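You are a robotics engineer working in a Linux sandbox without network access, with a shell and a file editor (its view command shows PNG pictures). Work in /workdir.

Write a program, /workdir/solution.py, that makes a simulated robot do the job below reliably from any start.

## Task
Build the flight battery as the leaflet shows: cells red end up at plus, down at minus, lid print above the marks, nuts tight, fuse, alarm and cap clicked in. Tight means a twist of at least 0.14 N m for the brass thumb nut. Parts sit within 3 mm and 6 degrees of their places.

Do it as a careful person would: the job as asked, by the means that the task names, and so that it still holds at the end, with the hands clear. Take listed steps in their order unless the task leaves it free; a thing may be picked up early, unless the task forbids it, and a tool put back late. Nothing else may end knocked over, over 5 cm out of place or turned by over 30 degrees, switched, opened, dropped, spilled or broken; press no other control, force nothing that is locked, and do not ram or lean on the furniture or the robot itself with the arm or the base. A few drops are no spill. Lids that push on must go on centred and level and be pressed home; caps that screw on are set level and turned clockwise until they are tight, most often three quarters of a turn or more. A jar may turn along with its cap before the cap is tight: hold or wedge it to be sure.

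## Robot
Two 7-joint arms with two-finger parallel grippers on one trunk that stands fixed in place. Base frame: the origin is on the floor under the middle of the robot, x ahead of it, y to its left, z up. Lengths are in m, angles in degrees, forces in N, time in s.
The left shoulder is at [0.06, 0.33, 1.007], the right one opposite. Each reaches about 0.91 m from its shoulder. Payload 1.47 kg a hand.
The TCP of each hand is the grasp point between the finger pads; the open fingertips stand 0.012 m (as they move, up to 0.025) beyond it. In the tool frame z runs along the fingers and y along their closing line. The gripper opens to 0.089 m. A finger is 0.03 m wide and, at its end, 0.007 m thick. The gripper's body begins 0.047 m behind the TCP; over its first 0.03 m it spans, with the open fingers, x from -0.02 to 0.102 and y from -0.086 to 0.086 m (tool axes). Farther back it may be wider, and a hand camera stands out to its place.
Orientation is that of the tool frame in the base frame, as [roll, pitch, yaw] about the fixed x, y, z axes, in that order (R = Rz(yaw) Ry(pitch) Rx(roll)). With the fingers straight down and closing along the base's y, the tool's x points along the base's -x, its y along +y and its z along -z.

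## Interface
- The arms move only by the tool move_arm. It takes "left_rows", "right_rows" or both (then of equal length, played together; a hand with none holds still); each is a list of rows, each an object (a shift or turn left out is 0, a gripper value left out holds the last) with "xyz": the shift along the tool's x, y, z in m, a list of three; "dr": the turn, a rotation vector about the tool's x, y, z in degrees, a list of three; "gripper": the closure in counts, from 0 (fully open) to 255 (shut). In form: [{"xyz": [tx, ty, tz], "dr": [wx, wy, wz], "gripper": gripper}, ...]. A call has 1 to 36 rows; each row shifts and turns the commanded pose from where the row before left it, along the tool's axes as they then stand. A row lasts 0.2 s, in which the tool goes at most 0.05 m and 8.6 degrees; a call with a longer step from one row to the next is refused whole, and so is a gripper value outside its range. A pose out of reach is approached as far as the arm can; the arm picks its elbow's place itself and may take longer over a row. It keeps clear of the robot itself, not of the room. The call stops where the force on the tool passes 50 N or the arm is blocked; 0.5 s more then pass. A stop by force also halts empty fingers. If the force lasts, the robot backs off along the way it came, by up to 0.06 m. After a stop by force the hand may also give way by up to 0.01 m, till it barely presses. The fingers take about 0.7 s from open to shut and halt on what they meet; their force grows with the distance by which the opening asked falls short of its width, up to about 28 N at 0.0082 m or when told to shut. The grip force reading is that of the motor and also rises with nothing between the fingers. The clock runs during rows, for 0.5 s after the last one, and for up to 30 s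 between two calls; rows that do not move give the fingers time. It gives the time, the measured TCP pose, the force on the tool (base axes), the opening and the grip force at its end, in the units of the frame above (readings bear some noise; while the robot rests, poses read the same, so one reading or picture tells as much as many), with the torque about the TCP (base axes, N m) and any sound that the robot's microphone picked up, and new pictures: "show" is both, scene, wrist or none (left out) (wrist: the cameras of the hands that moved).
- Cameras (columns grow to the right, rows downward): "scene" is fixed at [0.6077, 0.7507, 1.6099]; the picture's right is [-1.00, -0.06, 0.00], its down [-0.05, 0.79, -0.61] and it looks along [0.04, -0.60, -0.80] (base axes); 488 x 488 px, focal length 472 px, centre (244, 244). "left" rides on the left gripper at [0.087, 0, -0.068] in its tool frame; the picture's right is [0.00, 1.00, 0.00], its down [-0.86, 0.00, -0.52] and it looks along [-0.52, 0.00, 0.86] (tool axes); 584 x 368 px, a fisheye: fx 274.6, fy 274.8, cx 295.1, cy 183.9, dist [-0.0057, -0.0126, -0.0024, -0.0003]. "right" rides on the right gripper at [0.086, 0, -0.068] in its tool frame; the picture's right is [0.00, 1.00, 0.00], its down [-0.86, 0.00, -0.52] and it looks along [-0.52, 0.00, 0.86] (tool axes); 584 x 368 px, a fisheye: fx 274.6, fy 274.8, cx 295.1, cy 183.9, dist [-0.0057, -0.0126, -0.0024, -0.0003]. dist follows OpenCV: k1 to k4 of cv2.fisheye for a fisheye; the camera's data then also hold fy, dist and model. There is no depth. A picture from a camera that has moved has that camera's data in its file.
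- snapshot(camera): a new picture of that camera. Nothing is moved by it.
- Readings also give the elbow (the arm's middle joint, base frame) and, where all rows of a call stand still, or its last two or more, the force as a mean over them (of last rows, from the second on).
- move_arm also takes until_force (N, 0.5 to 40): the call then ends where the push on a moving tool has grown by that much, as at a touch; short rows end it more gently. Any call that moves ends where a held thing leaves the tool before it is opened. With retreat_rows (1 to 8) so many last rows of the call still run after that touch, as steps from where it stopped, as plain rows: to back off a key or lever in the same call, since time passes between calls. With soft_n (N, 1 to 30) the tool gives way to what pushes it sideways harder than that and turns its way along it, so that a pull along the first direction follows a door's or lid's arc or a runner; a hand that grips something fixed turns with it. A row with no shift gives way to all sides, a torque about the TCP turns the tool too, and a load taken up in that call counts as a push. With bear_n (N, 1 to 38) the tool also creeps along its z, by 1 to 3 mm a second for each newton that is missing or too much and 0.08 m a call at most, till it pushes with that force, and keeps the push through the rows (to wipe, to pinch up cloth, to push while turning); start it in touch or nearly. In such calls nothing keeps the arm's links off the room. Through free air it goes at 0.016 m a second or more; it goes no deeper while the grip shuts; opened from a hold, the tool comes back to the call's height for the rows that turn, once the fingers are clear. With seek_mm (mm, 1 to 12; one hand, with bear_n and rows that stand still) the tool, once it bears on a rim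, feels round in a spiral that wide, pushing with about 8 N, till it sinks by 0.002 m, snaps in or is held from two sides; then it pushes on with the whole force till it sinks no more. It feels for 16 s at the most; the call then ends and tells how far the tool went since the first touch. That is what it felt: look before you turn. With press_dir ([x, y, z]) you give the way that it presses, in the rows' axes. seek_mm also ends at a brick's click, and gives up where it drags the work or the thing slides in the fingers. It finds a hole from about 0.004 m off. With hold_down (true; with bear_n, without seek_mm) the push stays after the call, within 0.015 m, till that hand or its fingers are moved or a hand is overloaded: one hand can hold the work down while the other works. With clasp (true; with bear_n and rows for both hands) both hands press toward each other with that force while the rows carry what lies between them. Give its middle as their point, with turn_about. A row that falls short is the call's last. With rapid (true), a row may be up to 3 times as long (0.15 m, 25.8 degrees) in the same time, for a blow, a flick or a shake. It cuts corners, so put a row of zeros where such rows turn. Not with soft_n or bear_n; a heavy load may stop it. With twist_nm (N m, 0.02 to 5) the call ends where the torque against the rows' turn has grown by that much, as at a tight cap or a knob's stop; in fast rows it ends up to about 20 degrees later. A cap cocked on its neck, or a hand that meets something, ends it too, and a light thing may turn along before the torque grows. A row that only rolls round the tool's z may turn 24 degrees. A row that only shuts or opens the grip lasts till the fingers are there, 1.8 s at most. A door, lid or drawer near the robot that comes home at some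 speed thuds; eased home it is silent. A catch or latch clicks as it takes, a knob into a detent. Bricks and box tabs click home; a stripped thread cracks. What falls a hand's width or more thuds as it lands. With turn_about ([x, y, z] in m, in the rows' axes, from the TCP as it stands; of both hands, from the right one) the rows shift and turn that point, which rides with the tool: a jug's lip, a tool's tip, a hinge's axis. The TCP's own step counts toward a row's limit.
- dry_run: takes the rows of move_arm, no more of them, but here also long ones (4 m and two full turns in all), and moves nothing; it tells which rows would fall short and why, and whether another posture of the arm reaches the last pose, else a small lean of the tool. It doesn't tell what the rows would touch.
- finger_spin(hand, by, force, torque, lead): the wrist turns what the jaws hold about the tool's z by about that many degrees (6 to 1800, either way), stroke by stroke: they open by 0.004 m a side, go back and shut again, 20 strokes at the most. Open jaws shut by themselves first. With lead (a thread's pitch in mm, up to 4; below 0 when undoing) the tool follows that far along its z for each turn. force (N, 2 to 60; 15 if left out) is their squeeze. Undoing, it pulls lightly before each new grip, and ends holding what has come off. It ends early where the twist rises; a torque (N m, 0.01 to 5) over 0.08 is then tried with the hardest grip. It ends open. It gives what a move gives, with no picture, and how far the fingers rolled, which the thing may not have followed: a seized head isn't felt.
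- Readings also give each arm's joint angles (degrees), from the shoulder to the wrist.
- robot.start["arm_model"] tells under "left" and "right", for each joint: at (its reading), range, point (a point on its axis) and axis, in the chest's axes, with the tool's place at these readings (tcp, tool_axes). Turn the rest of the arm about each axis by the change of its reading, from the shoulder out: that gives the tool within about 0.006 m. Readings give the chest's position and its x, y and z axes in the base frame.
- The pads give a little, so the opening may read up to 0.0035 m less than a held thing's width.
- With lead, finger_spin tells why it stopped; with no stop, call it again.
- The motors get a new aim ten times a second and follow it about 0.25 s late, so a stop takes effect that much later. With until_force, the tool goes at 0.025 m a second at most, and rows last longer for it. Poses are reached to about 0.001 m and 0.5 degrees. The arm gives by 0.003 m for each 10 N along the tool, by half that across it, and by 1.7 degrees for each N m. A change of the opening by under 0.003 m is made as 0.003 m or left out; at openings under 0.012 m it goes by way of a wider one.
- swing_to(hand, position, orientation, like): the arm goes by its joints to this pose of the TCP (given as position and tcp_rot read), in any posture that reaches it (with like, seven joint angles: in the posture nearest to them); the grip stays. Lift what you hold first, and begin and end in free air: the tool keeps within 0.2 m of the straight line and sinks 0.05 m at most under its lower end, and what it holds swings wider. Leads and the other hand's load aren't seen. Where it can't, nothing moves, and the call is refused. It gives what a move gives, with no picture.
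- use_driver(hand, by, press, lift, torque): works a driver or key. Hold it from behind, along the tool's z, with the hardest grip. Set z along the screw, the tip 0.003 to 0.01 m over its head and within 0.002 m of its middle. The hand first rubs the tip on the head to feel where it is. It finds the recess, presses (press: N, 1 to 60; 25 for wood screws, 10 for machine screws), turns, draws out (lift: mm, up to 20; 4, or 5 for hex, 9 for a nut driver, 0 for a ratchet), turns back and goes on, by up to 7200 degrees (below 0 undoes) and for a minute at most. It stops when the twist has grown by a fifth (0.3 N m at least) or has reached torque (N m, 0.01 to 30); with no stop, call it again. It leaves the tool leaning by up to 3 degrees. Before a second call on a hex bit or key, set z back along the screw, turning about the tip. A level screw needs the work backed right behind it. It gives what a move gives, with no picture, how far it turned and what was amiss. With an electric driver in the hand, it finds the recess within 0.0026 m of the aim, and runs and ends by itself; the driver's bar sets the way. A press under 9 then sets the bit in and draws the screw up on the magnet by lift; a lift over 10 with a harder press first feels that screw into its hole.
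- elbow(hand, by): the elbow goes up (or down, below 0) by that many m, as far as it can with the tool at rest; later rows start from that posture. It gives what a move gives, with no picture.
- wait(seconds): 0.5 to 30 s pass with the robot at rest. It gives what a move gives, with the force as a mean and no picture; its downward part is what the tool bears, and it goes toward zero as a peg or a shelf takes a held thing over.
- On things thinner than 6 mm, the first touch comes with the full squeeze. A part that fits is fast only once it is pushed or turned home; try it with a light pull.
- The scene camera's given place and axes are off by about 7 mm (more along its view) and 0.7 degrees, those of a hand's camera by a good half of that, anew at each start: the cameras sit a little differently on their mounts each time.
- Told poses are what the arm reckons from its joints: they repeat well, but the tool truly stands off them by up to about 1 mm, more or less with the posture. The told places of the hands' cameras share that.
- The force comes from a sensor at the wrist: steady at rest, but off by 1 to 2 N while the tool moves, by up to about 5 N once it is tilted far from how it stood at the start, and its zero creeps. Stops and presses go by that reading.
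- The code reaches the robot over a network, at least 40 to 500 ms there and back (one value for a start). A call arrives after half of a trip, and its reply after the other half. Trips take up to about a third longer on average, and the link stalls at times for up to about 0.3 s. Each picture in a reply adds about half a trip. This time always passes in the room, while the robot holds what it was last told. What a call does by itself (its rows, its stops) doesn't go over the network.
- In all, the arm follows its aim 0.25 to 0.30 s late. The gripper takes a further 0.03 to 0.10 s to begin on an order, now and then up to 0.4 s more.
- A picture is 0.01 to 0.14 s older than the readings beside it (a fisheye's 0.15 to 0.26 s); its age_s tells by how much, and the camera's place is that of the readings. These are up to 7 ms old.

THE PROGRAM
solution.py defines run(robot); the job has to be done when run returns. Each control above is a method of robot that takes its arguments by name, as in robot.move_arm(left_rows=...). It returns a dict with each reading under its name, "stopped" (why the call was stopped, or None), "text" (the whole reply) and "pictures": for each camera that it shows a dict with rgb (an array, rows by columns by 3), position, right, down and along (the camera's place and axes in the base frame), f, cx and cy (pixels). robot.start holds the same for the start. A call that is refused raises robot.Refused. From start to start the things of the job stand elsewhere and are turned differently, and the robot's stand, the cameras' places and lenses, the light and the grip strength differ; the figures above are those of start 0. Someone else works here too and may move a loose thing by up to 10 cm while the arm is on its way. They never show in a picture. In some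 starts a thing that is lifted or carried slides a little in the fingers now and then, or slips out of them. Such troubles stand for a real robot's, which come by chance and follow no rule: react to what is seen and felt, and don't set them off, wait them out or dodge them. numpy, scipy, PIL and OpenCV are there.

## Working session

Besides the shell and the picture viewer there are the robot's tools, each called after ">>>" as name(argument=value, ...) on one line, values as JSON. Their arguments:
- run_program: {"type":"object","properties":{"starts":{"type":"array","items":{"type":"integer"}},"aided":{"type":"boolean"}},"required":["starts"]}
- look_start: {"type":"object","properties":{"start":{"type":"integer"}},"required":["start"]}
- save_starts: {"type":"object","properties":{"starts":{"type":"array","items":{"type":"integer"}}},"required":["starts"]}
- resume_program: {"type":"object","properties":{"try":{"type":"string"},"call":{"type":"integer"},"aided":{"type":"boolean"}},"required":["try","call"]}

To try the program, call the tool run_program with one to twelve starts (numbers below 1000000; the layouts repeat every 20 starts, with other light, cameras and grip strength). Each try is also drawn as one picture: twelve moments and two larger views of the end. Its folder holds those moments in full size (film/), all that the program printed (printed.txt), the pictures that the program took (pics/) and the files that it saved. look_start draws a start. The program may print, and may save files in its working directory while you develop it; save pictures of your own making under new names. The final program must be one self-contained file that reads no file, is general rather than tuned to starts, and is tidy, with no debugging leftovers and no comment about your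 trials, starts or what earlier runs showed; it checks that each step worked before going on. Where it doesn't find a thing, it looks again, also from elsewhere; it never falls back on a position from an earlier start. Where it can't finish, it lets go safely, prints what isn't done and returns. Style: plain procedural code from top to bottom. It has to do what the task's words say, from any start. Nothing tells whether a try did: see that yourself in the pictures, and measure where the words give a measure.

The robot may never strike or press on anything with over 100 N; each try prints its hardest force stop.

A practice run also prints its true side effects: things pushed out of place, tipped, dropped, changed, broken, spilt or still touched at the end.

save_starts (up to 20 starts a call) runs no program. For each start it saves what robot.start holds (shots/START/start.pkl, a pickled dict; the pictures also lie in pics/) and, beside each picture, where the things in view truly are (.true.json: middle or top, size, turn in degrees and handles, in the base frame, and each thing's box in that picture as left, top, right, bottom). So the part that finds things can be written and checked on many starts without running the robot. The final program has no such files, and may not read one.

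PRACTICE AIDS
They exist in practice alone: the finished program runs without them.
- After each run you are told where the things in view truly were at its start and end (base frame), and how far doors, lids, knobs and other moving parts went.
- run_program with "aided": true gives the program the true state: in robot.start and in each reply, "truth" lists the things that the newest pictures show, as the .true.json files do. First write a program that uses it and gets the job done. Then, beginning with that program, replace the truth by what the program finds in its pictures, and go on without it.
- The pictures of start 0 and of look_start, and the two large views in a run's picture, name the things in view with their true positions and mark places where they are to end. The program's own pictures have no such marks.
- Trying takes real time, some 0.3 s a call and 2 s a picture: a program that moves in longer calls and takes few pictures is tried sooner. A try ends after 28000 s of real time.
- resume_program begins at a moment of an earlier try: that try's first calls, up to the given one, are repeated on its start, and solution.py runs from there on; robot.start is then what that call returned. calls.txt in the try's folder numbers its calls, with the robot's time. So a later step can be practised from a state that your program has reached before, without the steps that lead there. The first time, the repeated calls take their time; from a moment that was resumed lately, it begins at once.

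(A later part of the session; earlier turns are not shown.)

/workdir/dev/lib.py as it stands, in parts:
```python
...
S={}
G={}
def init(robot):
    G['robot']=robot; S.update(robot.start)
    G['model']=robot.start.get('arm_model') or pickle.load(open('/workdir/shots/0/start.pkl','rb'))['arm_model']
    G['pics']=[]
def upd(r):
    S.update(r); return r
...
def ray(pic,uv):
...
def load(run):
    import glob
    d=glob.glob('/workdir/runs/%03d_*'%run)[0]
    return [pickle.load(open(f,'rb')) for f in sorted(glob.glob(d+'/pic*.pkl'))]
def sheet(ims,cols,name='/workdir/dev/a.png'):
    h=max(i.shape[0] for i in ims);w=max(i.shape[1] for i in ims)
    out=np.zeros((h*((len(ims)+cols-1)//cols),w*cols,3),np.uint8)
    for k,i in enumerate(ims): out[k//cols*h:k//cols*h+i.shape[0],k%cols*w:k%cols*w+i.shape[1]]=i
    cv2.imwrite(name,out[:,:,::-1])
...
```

```bash
cd /workdir && cat dev/lib.py && cat dev/kin.py && cat solution.py
```

```text
import numpy as np, os, pickle, time, cv2
from scipy.spatial.transform import Rotation as Rot
S={}
G={}
def init(robot):
    G['robot']=robot; S.update(robot.start)
    G['model']=robot.start.get('arm_model') or pickle.load(open('/workdir/shots/0/start.pkl','rb'))['arm_model']
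    G['pics']=[]
def upd(r):
    S.update(r); return r
def rv(v): return Rot.from_rotvec(v).as_matrix()
def Rz(a): return Rot.from_euler('z',a,degrees=True).as_matrix()
def Ry(a): return Rot.from_euler('y',a,degrees=True).as_matrix()
def Rx(a): return Rot.from_euler('x',a,degrees=True).as_matrix()
def pose(h):
    return np.array(S[h+'_position']), Rot.from_euler('xyz',S[h+'_tcp_rot'],degrees=True).as_matrix()
def down(yaw,tilt=0):
    return Rz(yaw)@np.diag([-1,1,-1.])@Ry(-tilt)
def fk(h,q):
    m=G['model'][h]; R=np.eye(3); t=np.zeros(3); P=[];A=[]
    for i in range(7):
        a=np.array(m['axis'][i]); a=a/np.linalg.norm(a); p=np.array(m['point'][i])
        P.append(R@p+t+[0,0,1.007]);A.append(R@a)
        Ri=rv(a*np.radians(q[i]-m['at'][i]))
        t=t+R@(p-Ri@p); R=R@Ri
    return R@np.array(m['tcp'])+t+[0,0,1.007], R@np.array(m['tool_axes']).T, np.array(P), np.array(A)
def ik(h,p,R,q0,it=60):
    q=np.array(q0,float); rg=np.array(G['model'][h]['range'])
    for k in range(it):
        p1,R1,P,A=fk(h,q)
        e=np.r_[p-p1,0.2*Rot.from_matrix(R@R1.T).as_rotvec()]
        if np.linalg.norm(e)<1e-4: break
        J=np.vstack([np.cross(A,p1-P).T,0.2*A.T])
        dq=np.degrees(J.T@np.linalg.solve(J@J.T+1e-4*np.eye(6),e))
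        dq*=min(1,20/np.abs(dq).max())
        q=np.clip(q+dq,rg[:,0]+3,rg[:,1]-3)
    return q,np.linalg.norm(e)
def rows_to(p0,R0,p,R,v=0.045,w=8):
    r=Rot.from_matrix(R0.T@R).as_rotvec()
    n=int(max(1,np.ceil(np.linalg.norm(p-p0)/v),np.ceil(np.degrees(np.linalg.norm(r))/w)))
    rows=[];Rc=R0
    for i in range(n):
        rows.append({'xyz':(Rc.T@(p-p0)/n).tolist(),'dr':np.degrees(r/n).tolist()})
        Rc=Rc@rv(r/n)
    return rows
def goto(h,p,R=None,v=0.045,grip=None,**kw):
    p0,R0=pose(h); p=np.array(p,float)
    if R is None: R=R0
    rows=rows_to(p0,R0,p,R,v)
    if grip is not None: rows[0]['gripper']=grip
    for i in range(0,len(rows),36):
        r=upd(G['robot'].move_arm(**{h+'_rows':rows[i:i+36]},**kw))
        if r['stopped']: break
    extra=[l for l in r['text'].split('\n') if not l.startswith(('left_','right_','chest','time')) and 'joints allow' not in l]
    print(h,np.round(p,4),S[h+'_position'],S[h+'_tcp_rot'],'F',S[h+'_contact_force'],'w',S[h+'_gripper_width'],r['stopped'],S['time'],extra)
    return r
def swing(h,p,R,like=None):
    kw={} if like is None else {'like':list(map(float,like))}
    try:
        r=upd(G['robot'].swing_to(hand=h,position=list(map(float,p)),orientation=Rot.from_matrix(R).as_euler('xyz',degrees=True).tolist(),**kw))
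    except G['robot'].Refused as e:
        print('refused',np.round(p,3),e); return None
    print('swing',h,np.round(p,4),S[h+'_position'],S[h+'_tcp_rot'],r['stopped'],S['time'],S[h+'_joint angles'])
    return r
def snap(c,tag=''):
    r=G['robot'].snapshot(camera=c); pic=dict(r['pictures'][c]); pic['tag']=tag; pic['cam']=c
    if c!='scene': pic['tcp']=pose(c); pic['width']=S[c+'_gripper_width']; pic['q']=S[c+'_joint angles']
    pic['truth']=r.get('truth')
    G['pics'].append(pic); pickle.dump(pic,open('pic%03d.pkl'%(len(G['pics'])-1),'wb'))
    return pic
def look(h,target,dist,yaw,tilt):
    R=down(yaw,tilt); along=R@np.array([-0.5177,0,0.8556])
    p=np.array(target)-dist*along-R@np.array([0.0865,0,-0.0675])
    return p,R
def project(pic,X):
    X=np.asarray(X,float)-pic['position']
    x,y,z=X@pic['right'],X@pic['down'],X@pic['along']
    if pic.get('model')!='fisheye': return np.stack([pic['cx']+pic['f']*x/z,pic['cy']+pic['f']*y/z],-1)
    r=np.hypot(x,y)+1e-12; th=np.arctan2(r,z); k=pic['dist']; t2=th*th
    d=th*(1+t2*(k[0]+t2*(k[1]+t2*(k[2]+t2*k[3]))))/r
    return np.stack([pic['cx']+pic['f']*x*d,pic['cy']+pic['fy']*y*d],-1)
def ray(pic,uv):
    uv=np.asarray(uv,float); x=(uv[...,0]-pic['cx'])/pic['f']; y=(uv[...,1]-pic['cy'])/pic.get('fy',pic['f'])
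    if pic.get('model')=='fisheye':
        d=np.hypot(x,y)+1e-12; th=d.copy(); k=pic['dist']
        for _ in range(8):
            t2=th*th; th=d/(1+t2*(k[0]+t2*(k[1]+t2*(k[2]+t2*k[3]))))
        x,y,z=x/d*np.sin(th),y/d*np.sin(th),np.cos(th)
    else: z=np.ones_like(x)
    v=x[...,None]*pic['right']+y[...,None]*pic['down']+z[...,None]*pic['along']
    return v/np.linalg.norm(v,axis=-1,keepdims=True)
def ortho(pic,o,ex,ey,xr,yr,res):
    xs=np.arange(xr[0],xr[1],res); ys=np.arange(yr[1],yr[0],-res)
    X=np.asarray(o)+xs[None,:,None]*np.asarray(ex)+ys[:,None,None]*np.asarray(ey)
    uv=project(pic,X).astype(np.float32)
    return cv2.remap(pic['rgb'],uv[...,0],uv[...,1],cv2.INTER_CUBIC)
def load(run):
    import glob
    d=glob.glob('/workdir/runs/%03d_*'%run)[0]
    return [pickle.load(open(f,'rb')) for f in sorted(glob.glob(d+'/pic*.pkl'))]
def sheet(ims,cols,name='/workdir/dev/a.png'):
    h=max(i.shape[0] for i in ims);w=max(i.shape[1] for i in ims)
    out=np.zeros((h*((len(ims)+cols-1)//cols),w*cols,3),np.uint8)
    for k,i in enumerate(ims): out[k//cols*h:k//cols*h+i.shape[0],k%cols*w:k%cols*w+i.shape[1]]=i
    cv2.imwrite(name,out[:,:,::-1])
def gridded(pic,o,ex,ey,xr,yr,res,step=0.01,gain=1.0):
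    im=ortho(pic,o,ex,ey,xr,yr,res); im=np.clip(255*(im/255.)**(1/gain),0,255).astype(np.uint8).copy()
    for x in np.arange(np.ceil(xr[0]/step-1e-6),xr[1]/step)*step:
        u=int(round((x-xr[0])/res)); im[::4,u:u+1]=(0,255,255); cv2.putText(im,'%d'%round(x*1000),(u-8,10),0,0.33,(255,0,0),1)
    for y in np.arange(np.ceil(yr[0]/step-1e-6),yr[1]/step)*step:
        v=int(round((yr[1]-y)/res)); im[v:v+1,::4]=(0,255,255); cv2.putText(im,'%d'%round(y*1000),(0,v+3),0,0.33,(255,0,0),1)
    return im
from lib import *
def turn(axis,angle):
    x,y,z=axis; c,s=np.cos(angle),np.sin(angle); t=1-c
    return np.array([[c+x*x*t,x*y*t-z*s,x*z*t+y*s],[x*y*t+z*s,c+y*y*t,y*z*t-x*s],[x*z*t-y*s,y*z*t+x*s,c+z*z*t]])
def ik2(h,p,R):
    m=G['model'][h]; sh=np.array(m['point'][0])+[0,0,1.007]
    w=p-0.247*R[:,2]-sh; az=np.degrees(np.arctan2(w[1],w[0]))*m['axis'][0][2]
    rg=np.array(m['range'])+[6,-6]; best=None
    q0=np.array([az,15,0,85,0,70,0.]); R0=fk(h,q0)[1]; D=R0.T@R
    j7=-np.degrees(np.arctan2(D[1,0]-D[0,1],D[0,0]+D[1,1]))
    for s in ([j7] if abs(j7)<130 else [j7,j7-360*np.sign(j7)]):
        q=q0.copy(); q[6]=np.clip(s,-160,160)
        for k in range(40):
            p1,R1,P,A=fk(h,q)
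            e=np.r_[p-p1,0.2*Rot.from_matrix(R@R1.T).as_rotvec()]
            J=np.vstack([np.cross(A,p1-P).T,0.2*A.T])
            Ji=J.T@np.linalg.inv(J@J.T+1e-4*np.eye(6))
            pull=np.zeros(7); pull[2]=-0.5*q[2]; pull[6]=2*(np.clip(q[6],-150,150)-q[6])
            dq=np.degrees(Ji@e)+(pull-Ji@(J@pull))*(k<25)
            if np.abs(dq).max()<0.05: break
            q=np.clip(q+dq*min(1,25/np.abs(dq).max()),rg[:,0],rg[:,1])
        c=abs(q[2])+abs(q[6])*0.3
        if np.linalg.norm(e)<1e-3 and (best is None or c<best[0]): best=(c,q)
    return None if best is None else best[1]
def travel(h,p,R):
    q=ik2(h,np.array(p,float),R)
    if q is None: print('no ik',np.round(p,3)); return None
    r=swing(h,p,R,q)
    if r: print('    want',np.round(q))
    return r
import sys; sys.path.insert(0,'/workdir/dev')
from kin import *
import io,contextlib
def grip(h,c): upd(G['robot'].move_arm(**{h+'_rows':[{'gripper':c}]}))
def run(robot):
    init(robot)
    f=open('log.txt','w')
    with contextlib.redirect_stdout(f):
        for h,s in(('right',-1),('left',1)): travel(h,[0.40,s*0.45,1.03],down(180,-20))
        for h,s in(('right',-1),('left',1)):
            for k,(x,y,a) in enumerate([(0.60,0.42,180),(0.82,0.38,180),(0.79,0.12,180-s*15),(0.58,0.12,180-s*15)]):
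                travel(h,*look(h,[x,s*y,0.74],0.29,a,-31)); upd(robot.wait(seconds=0.5)); snap(h,'survey')
            travel(h,*look(h,[0.55,s*0.55,0.74],0.35,180,-31))
            for c in (0,128,220): grip(h,c); upd(robot.wait(seconds=0.5)); snap(h,'finger')
            grip(h,0)
            travel(h,[0.40,s*0.45,1.03],down(180,-20))
        h='right'
        travel(h,[0.58,-0.05,0.95],down(90))
        for row in [{},{},{'xyz':[0.0005,0,0]},{'xyz':[0.0005,0,0]},{'xyz':[0.0005,0,0]},{'xyz':[-0.0005,0,0]},{'xyz':[-0.001,0,0]},{'xyz':[0,0.0005,0]},{'xyz':[0,-0.0005,0]},{'xyz':[0,0,0.0005]},{'xyz':[0,0,0.01]},{'xyz':[0,0,0.01]},{'xyz':[0,0,-0.02]},{'dr':[0.3,0,0]},{'dr':[-0.3,0,0]},{'dr':[0,0,0.3]},{}]:
            upd(robot.move_arm(right_rows=[row])); print('step',row,S['right_position'],S['right_tcp_rot'],S['right_contact_force'],S['time'])
    f.close()
```

View /workdir/start0/pics/000_scene.png

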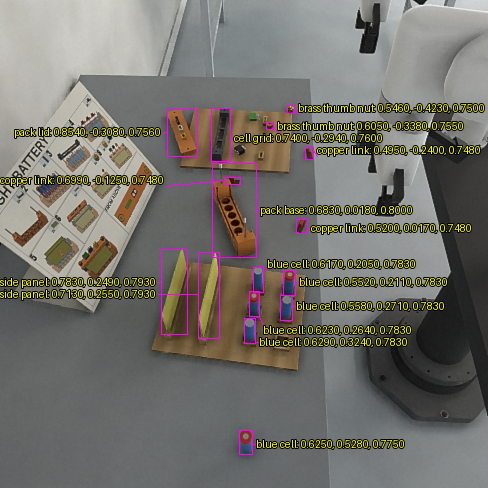

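```bash
cd /workdir/dev && cat fitdims.py && python -c "
from lib import *
import glob
pics=[pickle.load(open(f,'rb')) for f in sorted(glob.glob('/workdir/runs/007_start107/pic*.pkl'))]
sheet([p['rgb'] for p in pics if p['tag']=='survey'],2)
sheet([p['rgb'] for p in pics if p['tag']=='finger'],3,'/workdir/dev/b.png')
"; cat /workdir/runs/007_start107/log.txt | head -30; python -c "
import pickle
s=pickle.load(open('/workdir/shots/0/start.pkl','rb'))
print(s['arm_model'])"
```

```text
import sys; sys.path.insert(0,'/workdir/dev/src')
from a_geometry import *
import lib, pickle
np.set_printoptions(precision=2,suppress=True,linewidth=170)
def mkview(p):
    cam=frame(p['position'],Rotation.from_matrix(np.array([p['right'],p['down'],p['along']]).T).as_matrix())
    return dict(p,told=cam,img=cv2.GaussianBlur(p['rgb'].astype(np.float32),(0,0),0.6),tool=frame(p['tcp'][0],p['tcp'][1]),hand=p['cam'])
def proj(v,C):
    x,y,z=C[...,0],C[...,1],C[...,2]; r=np.hypot(x,y)+1e-12; th=np.arctan2(r,z); k=v['dist']; t2=th*th
    d=th*(1+t2*(k[0]+t2*(k[1]+t2*(k[2]+t2*k[3]))))/r
    return np.stack([v['cx']+v['f']*x*d,v['cy']+v['fy']*y*d],-1)
def tipz(w): return 12+np.sqrt(55**2-(w/2-8.9)**2)-42.04
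def hand_blocks(w):
    w=w*1000;t=tipz(w);b=[box('black',(-22,30),54,(-150,-47))]
    for s in(-1,1): b+=[box('black',15,(s*w/2,s*(w/2+7)),(t-38,t)),box('black',12,(s*w/2,s*(w/2+14)),(t-60,t-9)),box('black',10,(s*w/2,s*(w/2+52)),(t-80,t-45))]
    return b
def search(v,uv,n,R):
    s=np.arange(-R-0.5,R+0.51,0.5); q=(uv[:,None]+n[:,None]*s[None,:,None]).astype(np.float32)
    t=np.stack([-n[:,1],n[:,0]],-1).astype(np.float32)[:,None]
    pr=sum(cv2.remap(v['img'],q[...,0]+a*t[...,0],q[...,1]+a*t[...,1],cv2.INTER_CUBIC) for a in(-1,0,1))/3
    g=np.linalg.norm(pr[:,2:]-pr[:,:-2],axis=2); s=s[1:-1]
    pk=(g[:,1:-1]>=g[:,:-2])&(g[:,1:-1]>=g[:,2:])
    sc=np.sqrt(g[:,1:-1])*pk*np.exp(-0.5*(s[1:-1]/(0.6*R))**2); i=sc.argmax(1)+1; k=np.arange(len(i))
    a,b,c=g[k,i-1],g[k,i],g[k,i+1]; off=s[i]+0.25*(a-c)/np.minimum(a-2*b+c,-1e-6)
    return off,np.where(sc.max(1)>0,b,0)
def fit(bodies,views,th,free,cal,fitcal=True,sched=(8,6,4,3,2.5,2.5,2,2,2),noise=0.3*MM,spacing=1.5*MM,planar=False,skip=0):
    """bodies: list of dict(f=builder(th), pose, views=[idx] , tool=bool)"""
    nb=len(bodies);hs=['left','right'];N=6*nb+12+6*len(views)+len(free);o2=6*nb+12;o3=o2+6*len(views)
    for v in views: v.setdefault('own',np.zeros(6))
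    th0=dict(th)
    for it,R in enumerate(sched):
        H=np.zeros((N,N));gv=np.zeros(N);res=[]
        for bi,b in enumerate(bodies):
            b['dbg']={}
            for vi in b['views']:
                v=views[vi]; build=(lambda t:b['f'](t,v['width'])) if b.get('tool') else b['f']
                bl=build(th); sh={'blocks':bl,'spacing':spacing,'edges':edge_samples(bl,spacing)}
                own=np.zeros(6) if b.get('tool') else v['own']
                cam=v['told']@nudged(np.eye(4),cal[v['hand']]+own); pose=v['tool'] if b.get('tool') else b['pose']
                if not b.get('tool'): v['camT']=cam
                T=inverse(cam)@pose; eye=inverse(T)[:3,3]
                P,Tn,ow=outline_samples(sh,eye); ok=~hidden(bl,P,eye)
                if not b.get('tool'):
                    M=inverse(v['tool'])@pose; ok&=~hidden(hand_blocks(v['width']),carry(M,P),carry(M,eye),2*MM)
                    for ob in bodies:
                        if ob is not b and not ob.get('tool'):
                            M=inverse(ob['pose'])@pose; ok&=~hidden(ob['f'](th),carry(M,P),carry(M,eye))
                if 'mask' in b: ok&=b['mask'](P,ow)
                C=carry(T,P);uv=proj(v,C); ok&=(uv[:,0]>10)&(uv[:,0]<574)&(uv[:,1]>10)&(uv[:,1]<358)&(np.hypot(uv[:,0]-v['cx'],uv[:,1]-v['cy'])<280)
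                P,Tn,ow,C,uv=P[ok],Tn[ok],ow[ok],C[ok],uv[ok]
                if len(P)<3: continue
                D=np.stack([(proj(v,C+1e-5*e)-uv)/1e-5 for e in np.eye(3)],-1)
                t=unit(np.einsum('nij,nj->ni',D,Tn@T[:3,:3].T)); n=np.stack([-t[:,1],t[:,0]],-1)
                off,g=search(v,uv,n,R); d=np.einsum('ni,nij->nj',n,D)
                w=np.clip((g-3)/15,0,1)/(1+(off/(0.25*R))**2)/0.5**2*0.2
                J=np.zeros((len(P),N)); dw=d@cam[:3,:3].T
                if not b.get('tool'):
                    J[:,6*bi:6*bi+6]=np.c_[dw,np.cross(P@pose[:3,:3].T,dw)]
                    J[:,o2+6*vi:o2+6*vi+6]=-np.c_[d,np.cross(C,d)]
                if fitcal: k=6*nb+6*hs.index(v['hand']); J[:,k:k+6]=-np.c_[d,np.cross(C,d)]
                if it>=skip:
                    mid=np.array([x['mid'] for x in bl]);half=np.array([x['half'] for x in bl]);u=(P-mid[ow])/half[ow]
                    for k,f in enumerate(free):
                        b2=build({**th,f:th[f]+0.01});m2=np.array([x['mid'] for x in b2]);h2=np.array([x['half'] for x in b2])
                        J[:,o3+k]=(((m2[ow]+u*h2[ow]-P)/0.01)@T[:3,:3].T*d).sum(1)
                H+=J.T@(J*w[:,None]);gv+=J.T@(w*off);res.append(off[g>8]);b['dbg'][vi]=(uv,n,off,g)
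        pr=np.r_[np.tile([0.02]*3+[0.3]*3,nb),np.tile([0.004]*3+[0.007]*3,2),np.tile([noise]*3+[noise*3]*3,len(views)),[2.]*len(free)]
        x=np.r_[np.zeros(6*nb),cal['left']*fitcal,cal['right']*fitcal,np.concatenate([v['own'] for v in views]),[th[f]-th0[f] for f in free]]
        for bi,b in enumerate(bodies):
            if b.get('z') is not None:
                pr[6*bi+2]=0.0005;x[6*bi+2]=b['pose'][2,3]-b['z']
        H+=np.diag(1/pr**2);gv-=x/pr**2;dx=np.linalg.solve(H,gv)
        for bi,b in enumerate(bodies):
            if not b.get('tool'): b['pose']=nudged(b['pose'],dx[6*bi:6*bi+6])
        for k,h in enumerate(hs): cal[h]=cal[h]+dx[6*nb+6*k:6*nb+6*k+6]
        for vi,v in enumerate(views): v['own']=v['own']+dx[o2+6*vi:o2+6*vi+6]
        for k,f in enumerate(free): th[f]+=dx[o3+k]
    r=np.concatenate(res);sd=np.sqrt(np.diag(np.linalg.inv(H)))
    print('med|r|',np.median(abs(r)).round(3),'n',len(r))
    print(' '.join('%s=%.2f(%.2f)'%(f,th[f],sd[o3+k]) for k,f in enumerate(free)))
    for b in bodies:
        if not b.get('tool'): print(b['pose'][:3,3]*1000,Rotation.from_matrix(b['pose'][:3,:3]).as_euler('xyz',degrees=True))
    if fitcal: print({h:np.r_[cal[h][:3]*1000,np.degrees(cal[h][3:])] for h in hs})
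def overlay(bodies,views,vi,s=4,pad=10,gam=1.3):
    A=[b['dbg'][vi] for b in bodies if vi in b['dbg']];uv,n,off,g=[np.concatenate(x) for x in zip(*A)]
    lo=np.maximum(uv.min(0).astype(int)-pad,0);hi=uv.max(0).astype(int)+pad
    im=cv2.resize((255*(views[vi]['rgb'][lo[1]:hi[1],lo[0]:hi[0]]/255.)**(1/gam)).astype(np.uint8),None,fx=s,fy=s,interpolation=cv2.INTER_CUBIC)
    for p in uv:
        q=((p-lo+0.5)*s-0.5).round().astype(int)
        im[q[1]:q[1]+2,q[0]:q[0]+2]=(0,255,255)
    return im[::-1,::-1]
def calpic(v):
    T=v['camT']; return dict(v,position=T[:3,3],right=T[:3,0],down=T[:3,1],along=T[:3,2])
def gr(v,pose,o,ex,ey,xr,yr,res=0.1,step=5,gain=1.5):
    return lib.gridded(calpic(v),carry(pose,np.array(o)*MM),pose[:3,:3]@ex,pose[:3,:3]@ey,np.array(xr)*MM,np.array(yr)*MM,res*MM,step*MM,gain)
swing right [ 0.4  -0.45  1.03] [0.3998, -0.4503, 1.0301] [-179.9, -20.0, 0.1] None 3.0 [-23.4, -38.1, -0.3, 145.9, 9.7, 54.2, -28.3]
    want [-23. -38.  -0. 146.   9.  54. -28.]
swing left [0.4  0.45 1.03] [0.3999, 0.4504, 1.0304] [180.0, -20.0, 0.3] None 6.2 [-23.7, -38.1, 0.0, 145.9, 9.7, 54.1, -27.8]
    want [-24. -38.   0. 146.  10.  54. -28.]
swing right [ 0.5615 -0.42    0.9276] [0.5616, -0.42, 0.9273] [-179.8, -31.0, 0.2] None 8.1 [-12.6, -3.9, 3.2, 140.9, 23.4, 13.4, -30.9]
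    want [ -9.  -4.  -0. 141.  22.  13. -29.]
swing right [ 0.7815 -0.38    0.9276] [0.7816, -0.3795, 0.9274] [-180.0, -31.1, 0.1] None 11.3 [-4.4, 32.8, 0.2, 90.8, 5.1, 25.5, -8.3]
    want [-4. 33.  0. 91.  5. 26. -8.]
swing right [ 0.7528 -0.13    0.9276] [0.7529, -0.1285, 0.927] [-179.8, -31.0, 14.9] None 14.1 [15.2, 32.5, 1.3, 91.4, -2.4, 25.2, 3.0]
    want [16. 32. -0. 91. -1. 25.  2.]
swing right [ 0.5428 -0.13    0.9276] [0.5428, -0.1303, 0.9277] [179.9, -31.0, 15.0] None 17.4 [25.1, -1.8, -3.3, 139.0, -17.2, 12.5, 22.6]
    want [ 22.  -2.   0. 139. -16.  12.  22.]
swing right [ 0.5117 -0.55    0.9876] [0.5119, -0.5501, 0.9877] [-179.9, -31.0, 0.0] None 21.3 [-28.2, -10.1, -1.3, 134.6, 29.0, 31.3, -51.3]
    want [-29. -10.  -0. 135.  29.  31. -51.]
swing right [ 0.4  -0.45  1.03] [0.4, -0.4503, 1.0302] [179.8, -20.1, -0.1] None 31.8 [-24.0, -38.2, 0.4, 146.0, 9.9, 54.0, -28.1]
    want [-23. -38.  -0. 146.   9.  54. -28.]
swing left [0.5615 0.42   0.9276] [0.562, 0.4199, 0.9273] [-180.0, -30.9, 0.0] None 33.5 [-13.0, -3.9, 3.6, 140.9, 22.3, 13.5, -29.7]
    want [ -9.  -4.  -0. 141.  22.  13. -29.]
swing left [0.7815 0.38   0.9276] [0.7816, 0.3794, 0.9278] [179.8, -31.0, 0.0] None 36.9 [-4.4, 32.8, 0.2, 90.6, 5.2, 25.8, -8.4]
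    want [-4. 33.  0. 91.  5. 26. -8.]
swing left [0.7528 0.13   0.9276] [0.7531, 0.1298, 0.9274] [-179.9, -31.2, -14.7] None 39.5 [15.7, 32.3, 0.6, 91.6, -2.8, 24.9, 3.7]
    want [16. 32. -0. 91. -1. 25.  2.]
swing left [0.5428 0.13   0.9276] [0.5426, 0.13, 0.9271] [-179.9, -31.3, -15.0] None 42.7 [25.0, -1.7, -3.3, 139.2, -17.8, 12.0, 23.2]
    want [ 22.  -2.  -0. 139. -16.  12.  22.]
swing left [0.5117 0.55   0.9876] [0.5109, 0.5503, 0.9878] [179.9, -31.0, 0.1] None 46.4 [-29.8, -10.3, 0.2, 134.7, 29.4, 31.4, -51.5]
    want [-30. -10.   0. 135.  29.  31. -51.]
swing left [0.4  0.45 1.03] [0.3993, 0.4499, 1.0304] [-179.8, -20.4, -0.1] None 56.9 [-23.8, -38.6, 0.1, 146.4, 9.9, 53.8, -28.4]
    want [-24. -38.   0. 146.  10.  54. -28.]
no ik [ 0.58 -0.05  0.95]
step {} [0.3998, -0.4502, 1.0299] [179.9, -19.9, 0.0] [-0.2, 0.2, 0.2] 57.8
{'left': {'at': [38.25, -19.75, -15.12, 120.84, -5.16, 78.34, -155.02], 'range': [[-175.0, 175.0], [-116.0, 118.0], [-175.0, 175.0], [-3.0, 181.0], [-175.0, 175.0], [-95.0, 178.0], [-175.0, 175.0]], 'point': [[0.06, 0.33, 0.0], [0.06, 0.33, 0.0], [-0.0178, 0.3913, 0.2758], [0.0282, 0.3725, 0.2929], [0.3492, 0.2303, 0.2992], [0.3492, 0.2303, 0.2992], [0.418, 0.1982, 0.2022]], 'axis': [[0.0, 0.0, -1.0], [0.6192, 0.7853, 0.0], [0.2654, -0.2092, -0.9412], [0.4049, 0.9101, -0.0882], [-0.8873, 0.4144, 0.2023], [0.4231, 0.9061, -0.0001], [0.0003, 0.0, 1.0]], 'slides': [False, False, False, False, False, False, False], 'tcp': [0.418, 0.1982, 0.0524], 'tool_axes': [[-1.0, 0.0009, 0.0003], [0.0009, 1.0, 0.0], [-0.0003, 0.0, -1.0]]}, 'right': {'at': [79.09, -33.65, -44.06, 116.29, -22.57, 89.26, -139.66], 'range': [[-175.0, 175.0], [-116.0, 118.0], [-175.0, 175.0], [-3.0, 181.0], [-175.0, 175.0], [-95.0, 178.0], [-175.0, 175.0]], 'point': [[0.06,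 -0.33, 0.0], [0.06, -0.33, 0.0], [0.0293, -0.4894, 0.2439], [0.0711, -0.4655, 0.2648], [0.3515, -0.2652, 0.3323], [0.3515, -0.2652, 0.3323], [0.4092, -0.2157, 0.2354]], 'axis': [[0.0, 0.0, 1.0], [-0.9819, 0.1893, 0.0], [-0.1049, -0.5442, 0.8324], [-0.596, 0.7045, 0.3854], [0.7603, 0.6495, -0.0116], [-0.6495, 0.7603, 0.0017], [-0.0002, 0.0021, -1.0]], 'slides': [False, False, False, False, False, False, False], 'tcp': [0.4092, -0.2153, 0.0856], 'tool_axes': [[-1.0, -0.0029, 0.0002], [-0.0029, 1.0, 0.0021], [-0.0002, 0.0021, -1.0]]}}
```

View /workdir/dev/a.png

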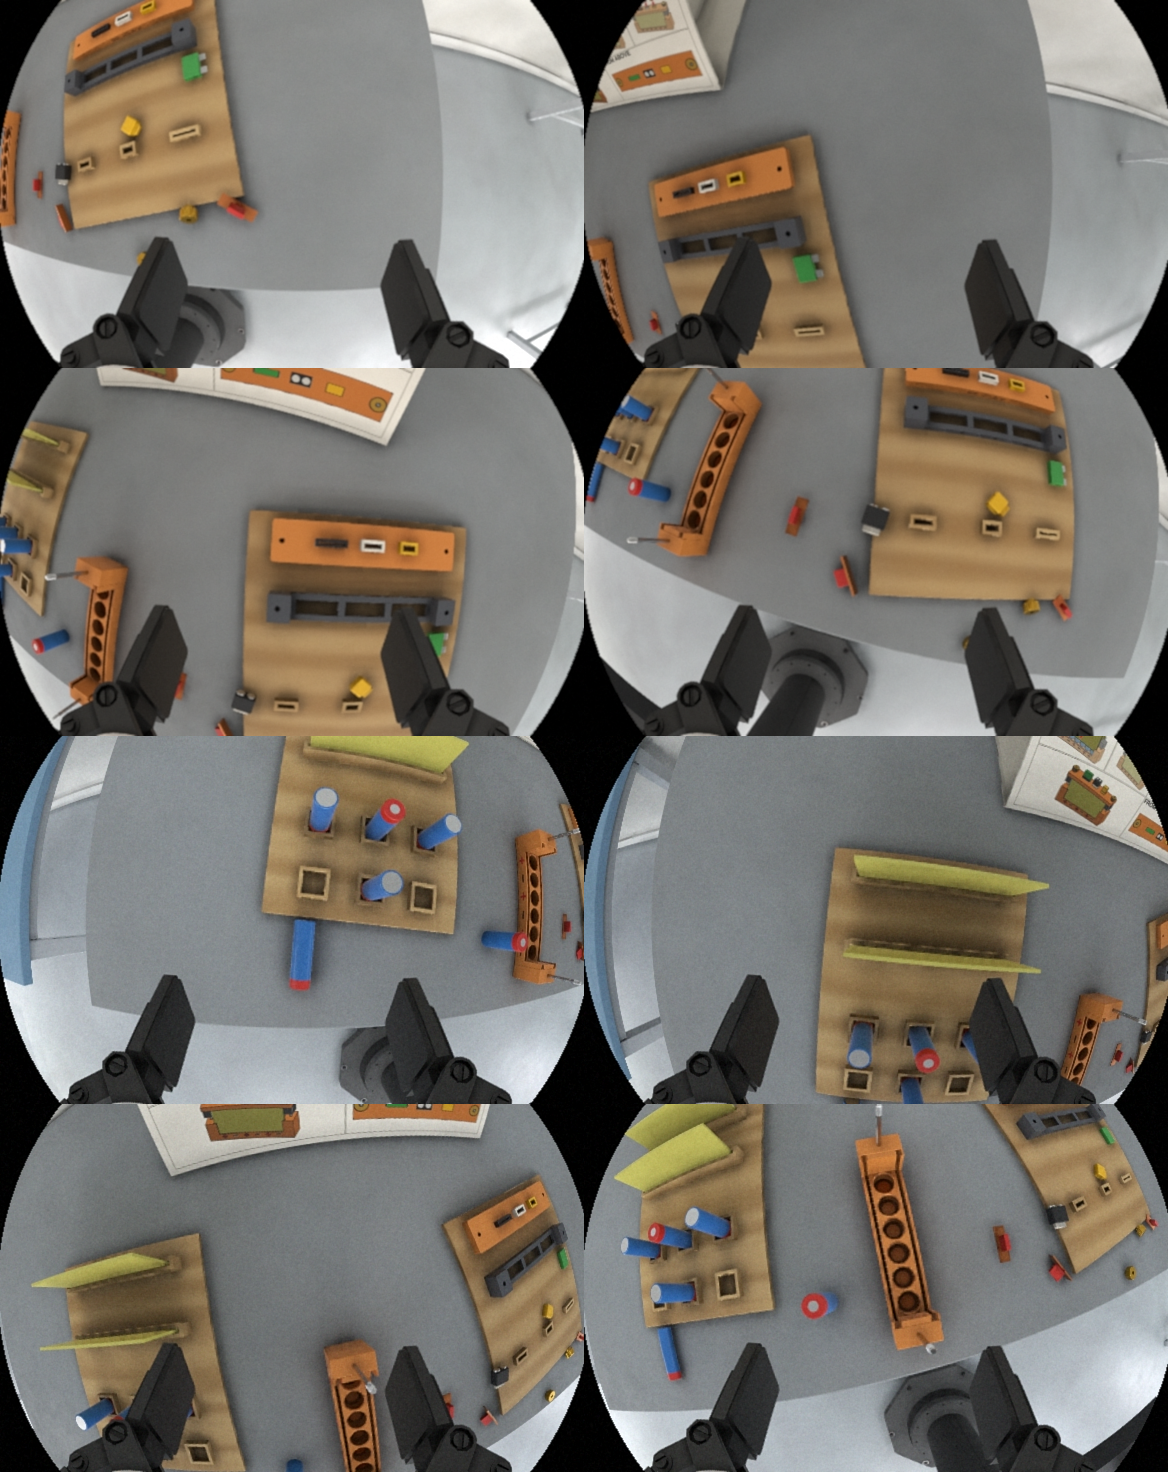

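View /workdir/dev/b.png

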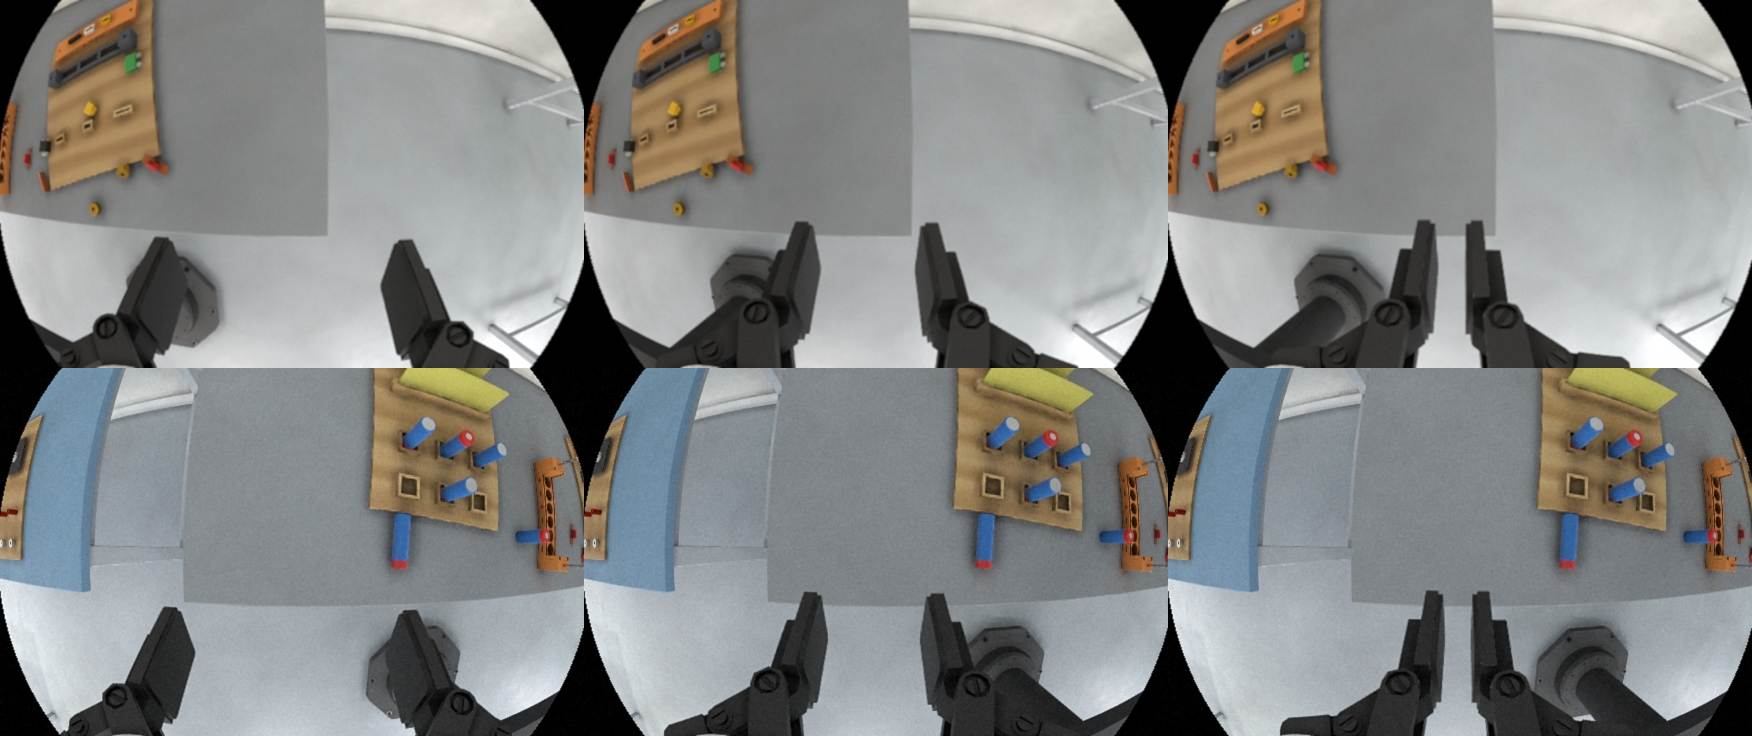

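```bash
cd /workdir/dev && cat > t2.py <<'E'
from lib import *
import glob
ims=[]
for n in range(20):
    d=glob.glob('/workdir/runs/00[78]_start%d'%(100+n))[0]
    pics=[pickle.load(open(f,'rb')) for f in sorted(glob.glob(d+'/pic*.pkl'))]
    out=[]
    for p in pics:
        if p['tag']!='survey': continue
        uv=np.stack(np.meshgrid(np.arange(0,584,4),np.arange(0,368,4)),-1); r=ray(p,uv); t=(0.74-p['position'][2])/r[...,2]; P=p['position']+r*t[...,None]
        c=p['rgb'][::4,::4].astype(float); ok=(t>0)&(P[...,0]>.5)&(P[...,0]<.9)&(abs(P[...,1])<.6)&(np.ptp(c,axis=2)<0.25*c.max(2))&(c.min(2)>70)
        out.append('%d,%d,%d'%tuple(np.median(c[ok],0)))
    if n<8: print(n,' '.join(out))
    ims.append(cv2.resize(pics[3]['rgb'],None,fx=.55,fy=.55,interpolation=cv2.INTER_AREA))
sheet(ims,5)
p=pickle.load(open(d+'/pic012.pkl','rb')); print(p['position'],p['right'],p['tcp'])
a=[pickle.load(open('/workdir/runs/007_start107/pic%03d.pkl'%k,'rb'))['rgb'] for k in (4,5,6)]
g=lambda x:cv2.resize((255*(x/255.)**0.6).astype(np.uint8),None,fx=4,fy=4,interpolation=cv2.INTER_CUBIC)
sheet([g(a[0][210:368,370:490]),g(a[1][210:368,320:440]),g(a[2][210:368,240:360])],3,'/workdir/dev/b.png')
E
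python t2.py; cat /workdir/shots/0/*true.json 2>/dev/null | head -c 900; ls /workdir/shots/0 /workdir/shots/0/pics
cat > /workdir/solution.py <<'E'
import sys; sys.path.insert(0,'/workdir/dev')
from kin import *
import io,contextlib
def grip(h,c): upd(G['robot'].move_arm(**{h+'_rows':[{'gripper':c}]})); print('grip',S[h+'_gripper_width'],S[h+'_grip_force'])
def run(robot):
    init(robot)
    b=[t for t in robot.start['truth'] if 'base' in t['name']][0] if isinstance(robot.start['truth'],list) else None
    print(b)
E
```

```text
0 100,106,109 101,107,110 96,100,103 96,101,104 121,122,122 117,118,117 111,111,109 111,111,110
1 108,112,112 112,115,115 95,98,98 106,109,109 107,109,110 108,110,111 92,93,93 102,103,104
2 99,97,97 88,86,85 88,86,85 90,88,87 106,105,99 104,103,96 99,97,91 107,105,98
3 99,98,95 102,101,98 104,102,98 98,96,94 104,106,106 109,111,110 98,98,96 100,101,100
4 129,130,125 121,123,117 112,112,107 112,113,108 103,104,102 113,114,111 100,100,97 125,125,121
5 101,111,116 95,104,109 98,106,110 101,110,115 106,106,105 110,109,108 108,106,105 100,99,98
6 100,101,103 98,99,100 96,97,98 99,100,101 100,106,109 110,116,119 101,106,108 93,97,99
7 138,140,139 117,118,117 124,124,122 120,120,119 126,131,134 114,118,119 115,118,120 122,125,127
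[0.5512 0.5497 1.0897] [ 0.0024 -1.      0.0037] (array([0.5119, 0.5497, 0.9875]), array([[ 8.57162079e-01,  2.59174101e-03,  5.15040245e-01],
       [ 2.99207225e-03, -9.99995522e-01,  5.24979141e-05],
       [ 5.15038075e-01,  1.49603840e-03, -8.57165995e-01]]))
/workdir/shots/0:
pics
start.pkl

/workdir/shots/0/pics:
000_left.json
000_left.png
000_left.true.json
000_right.json
000_right.png
000_right.true.json
000_scene.json
000_scene.png
000_scene.true.json
```

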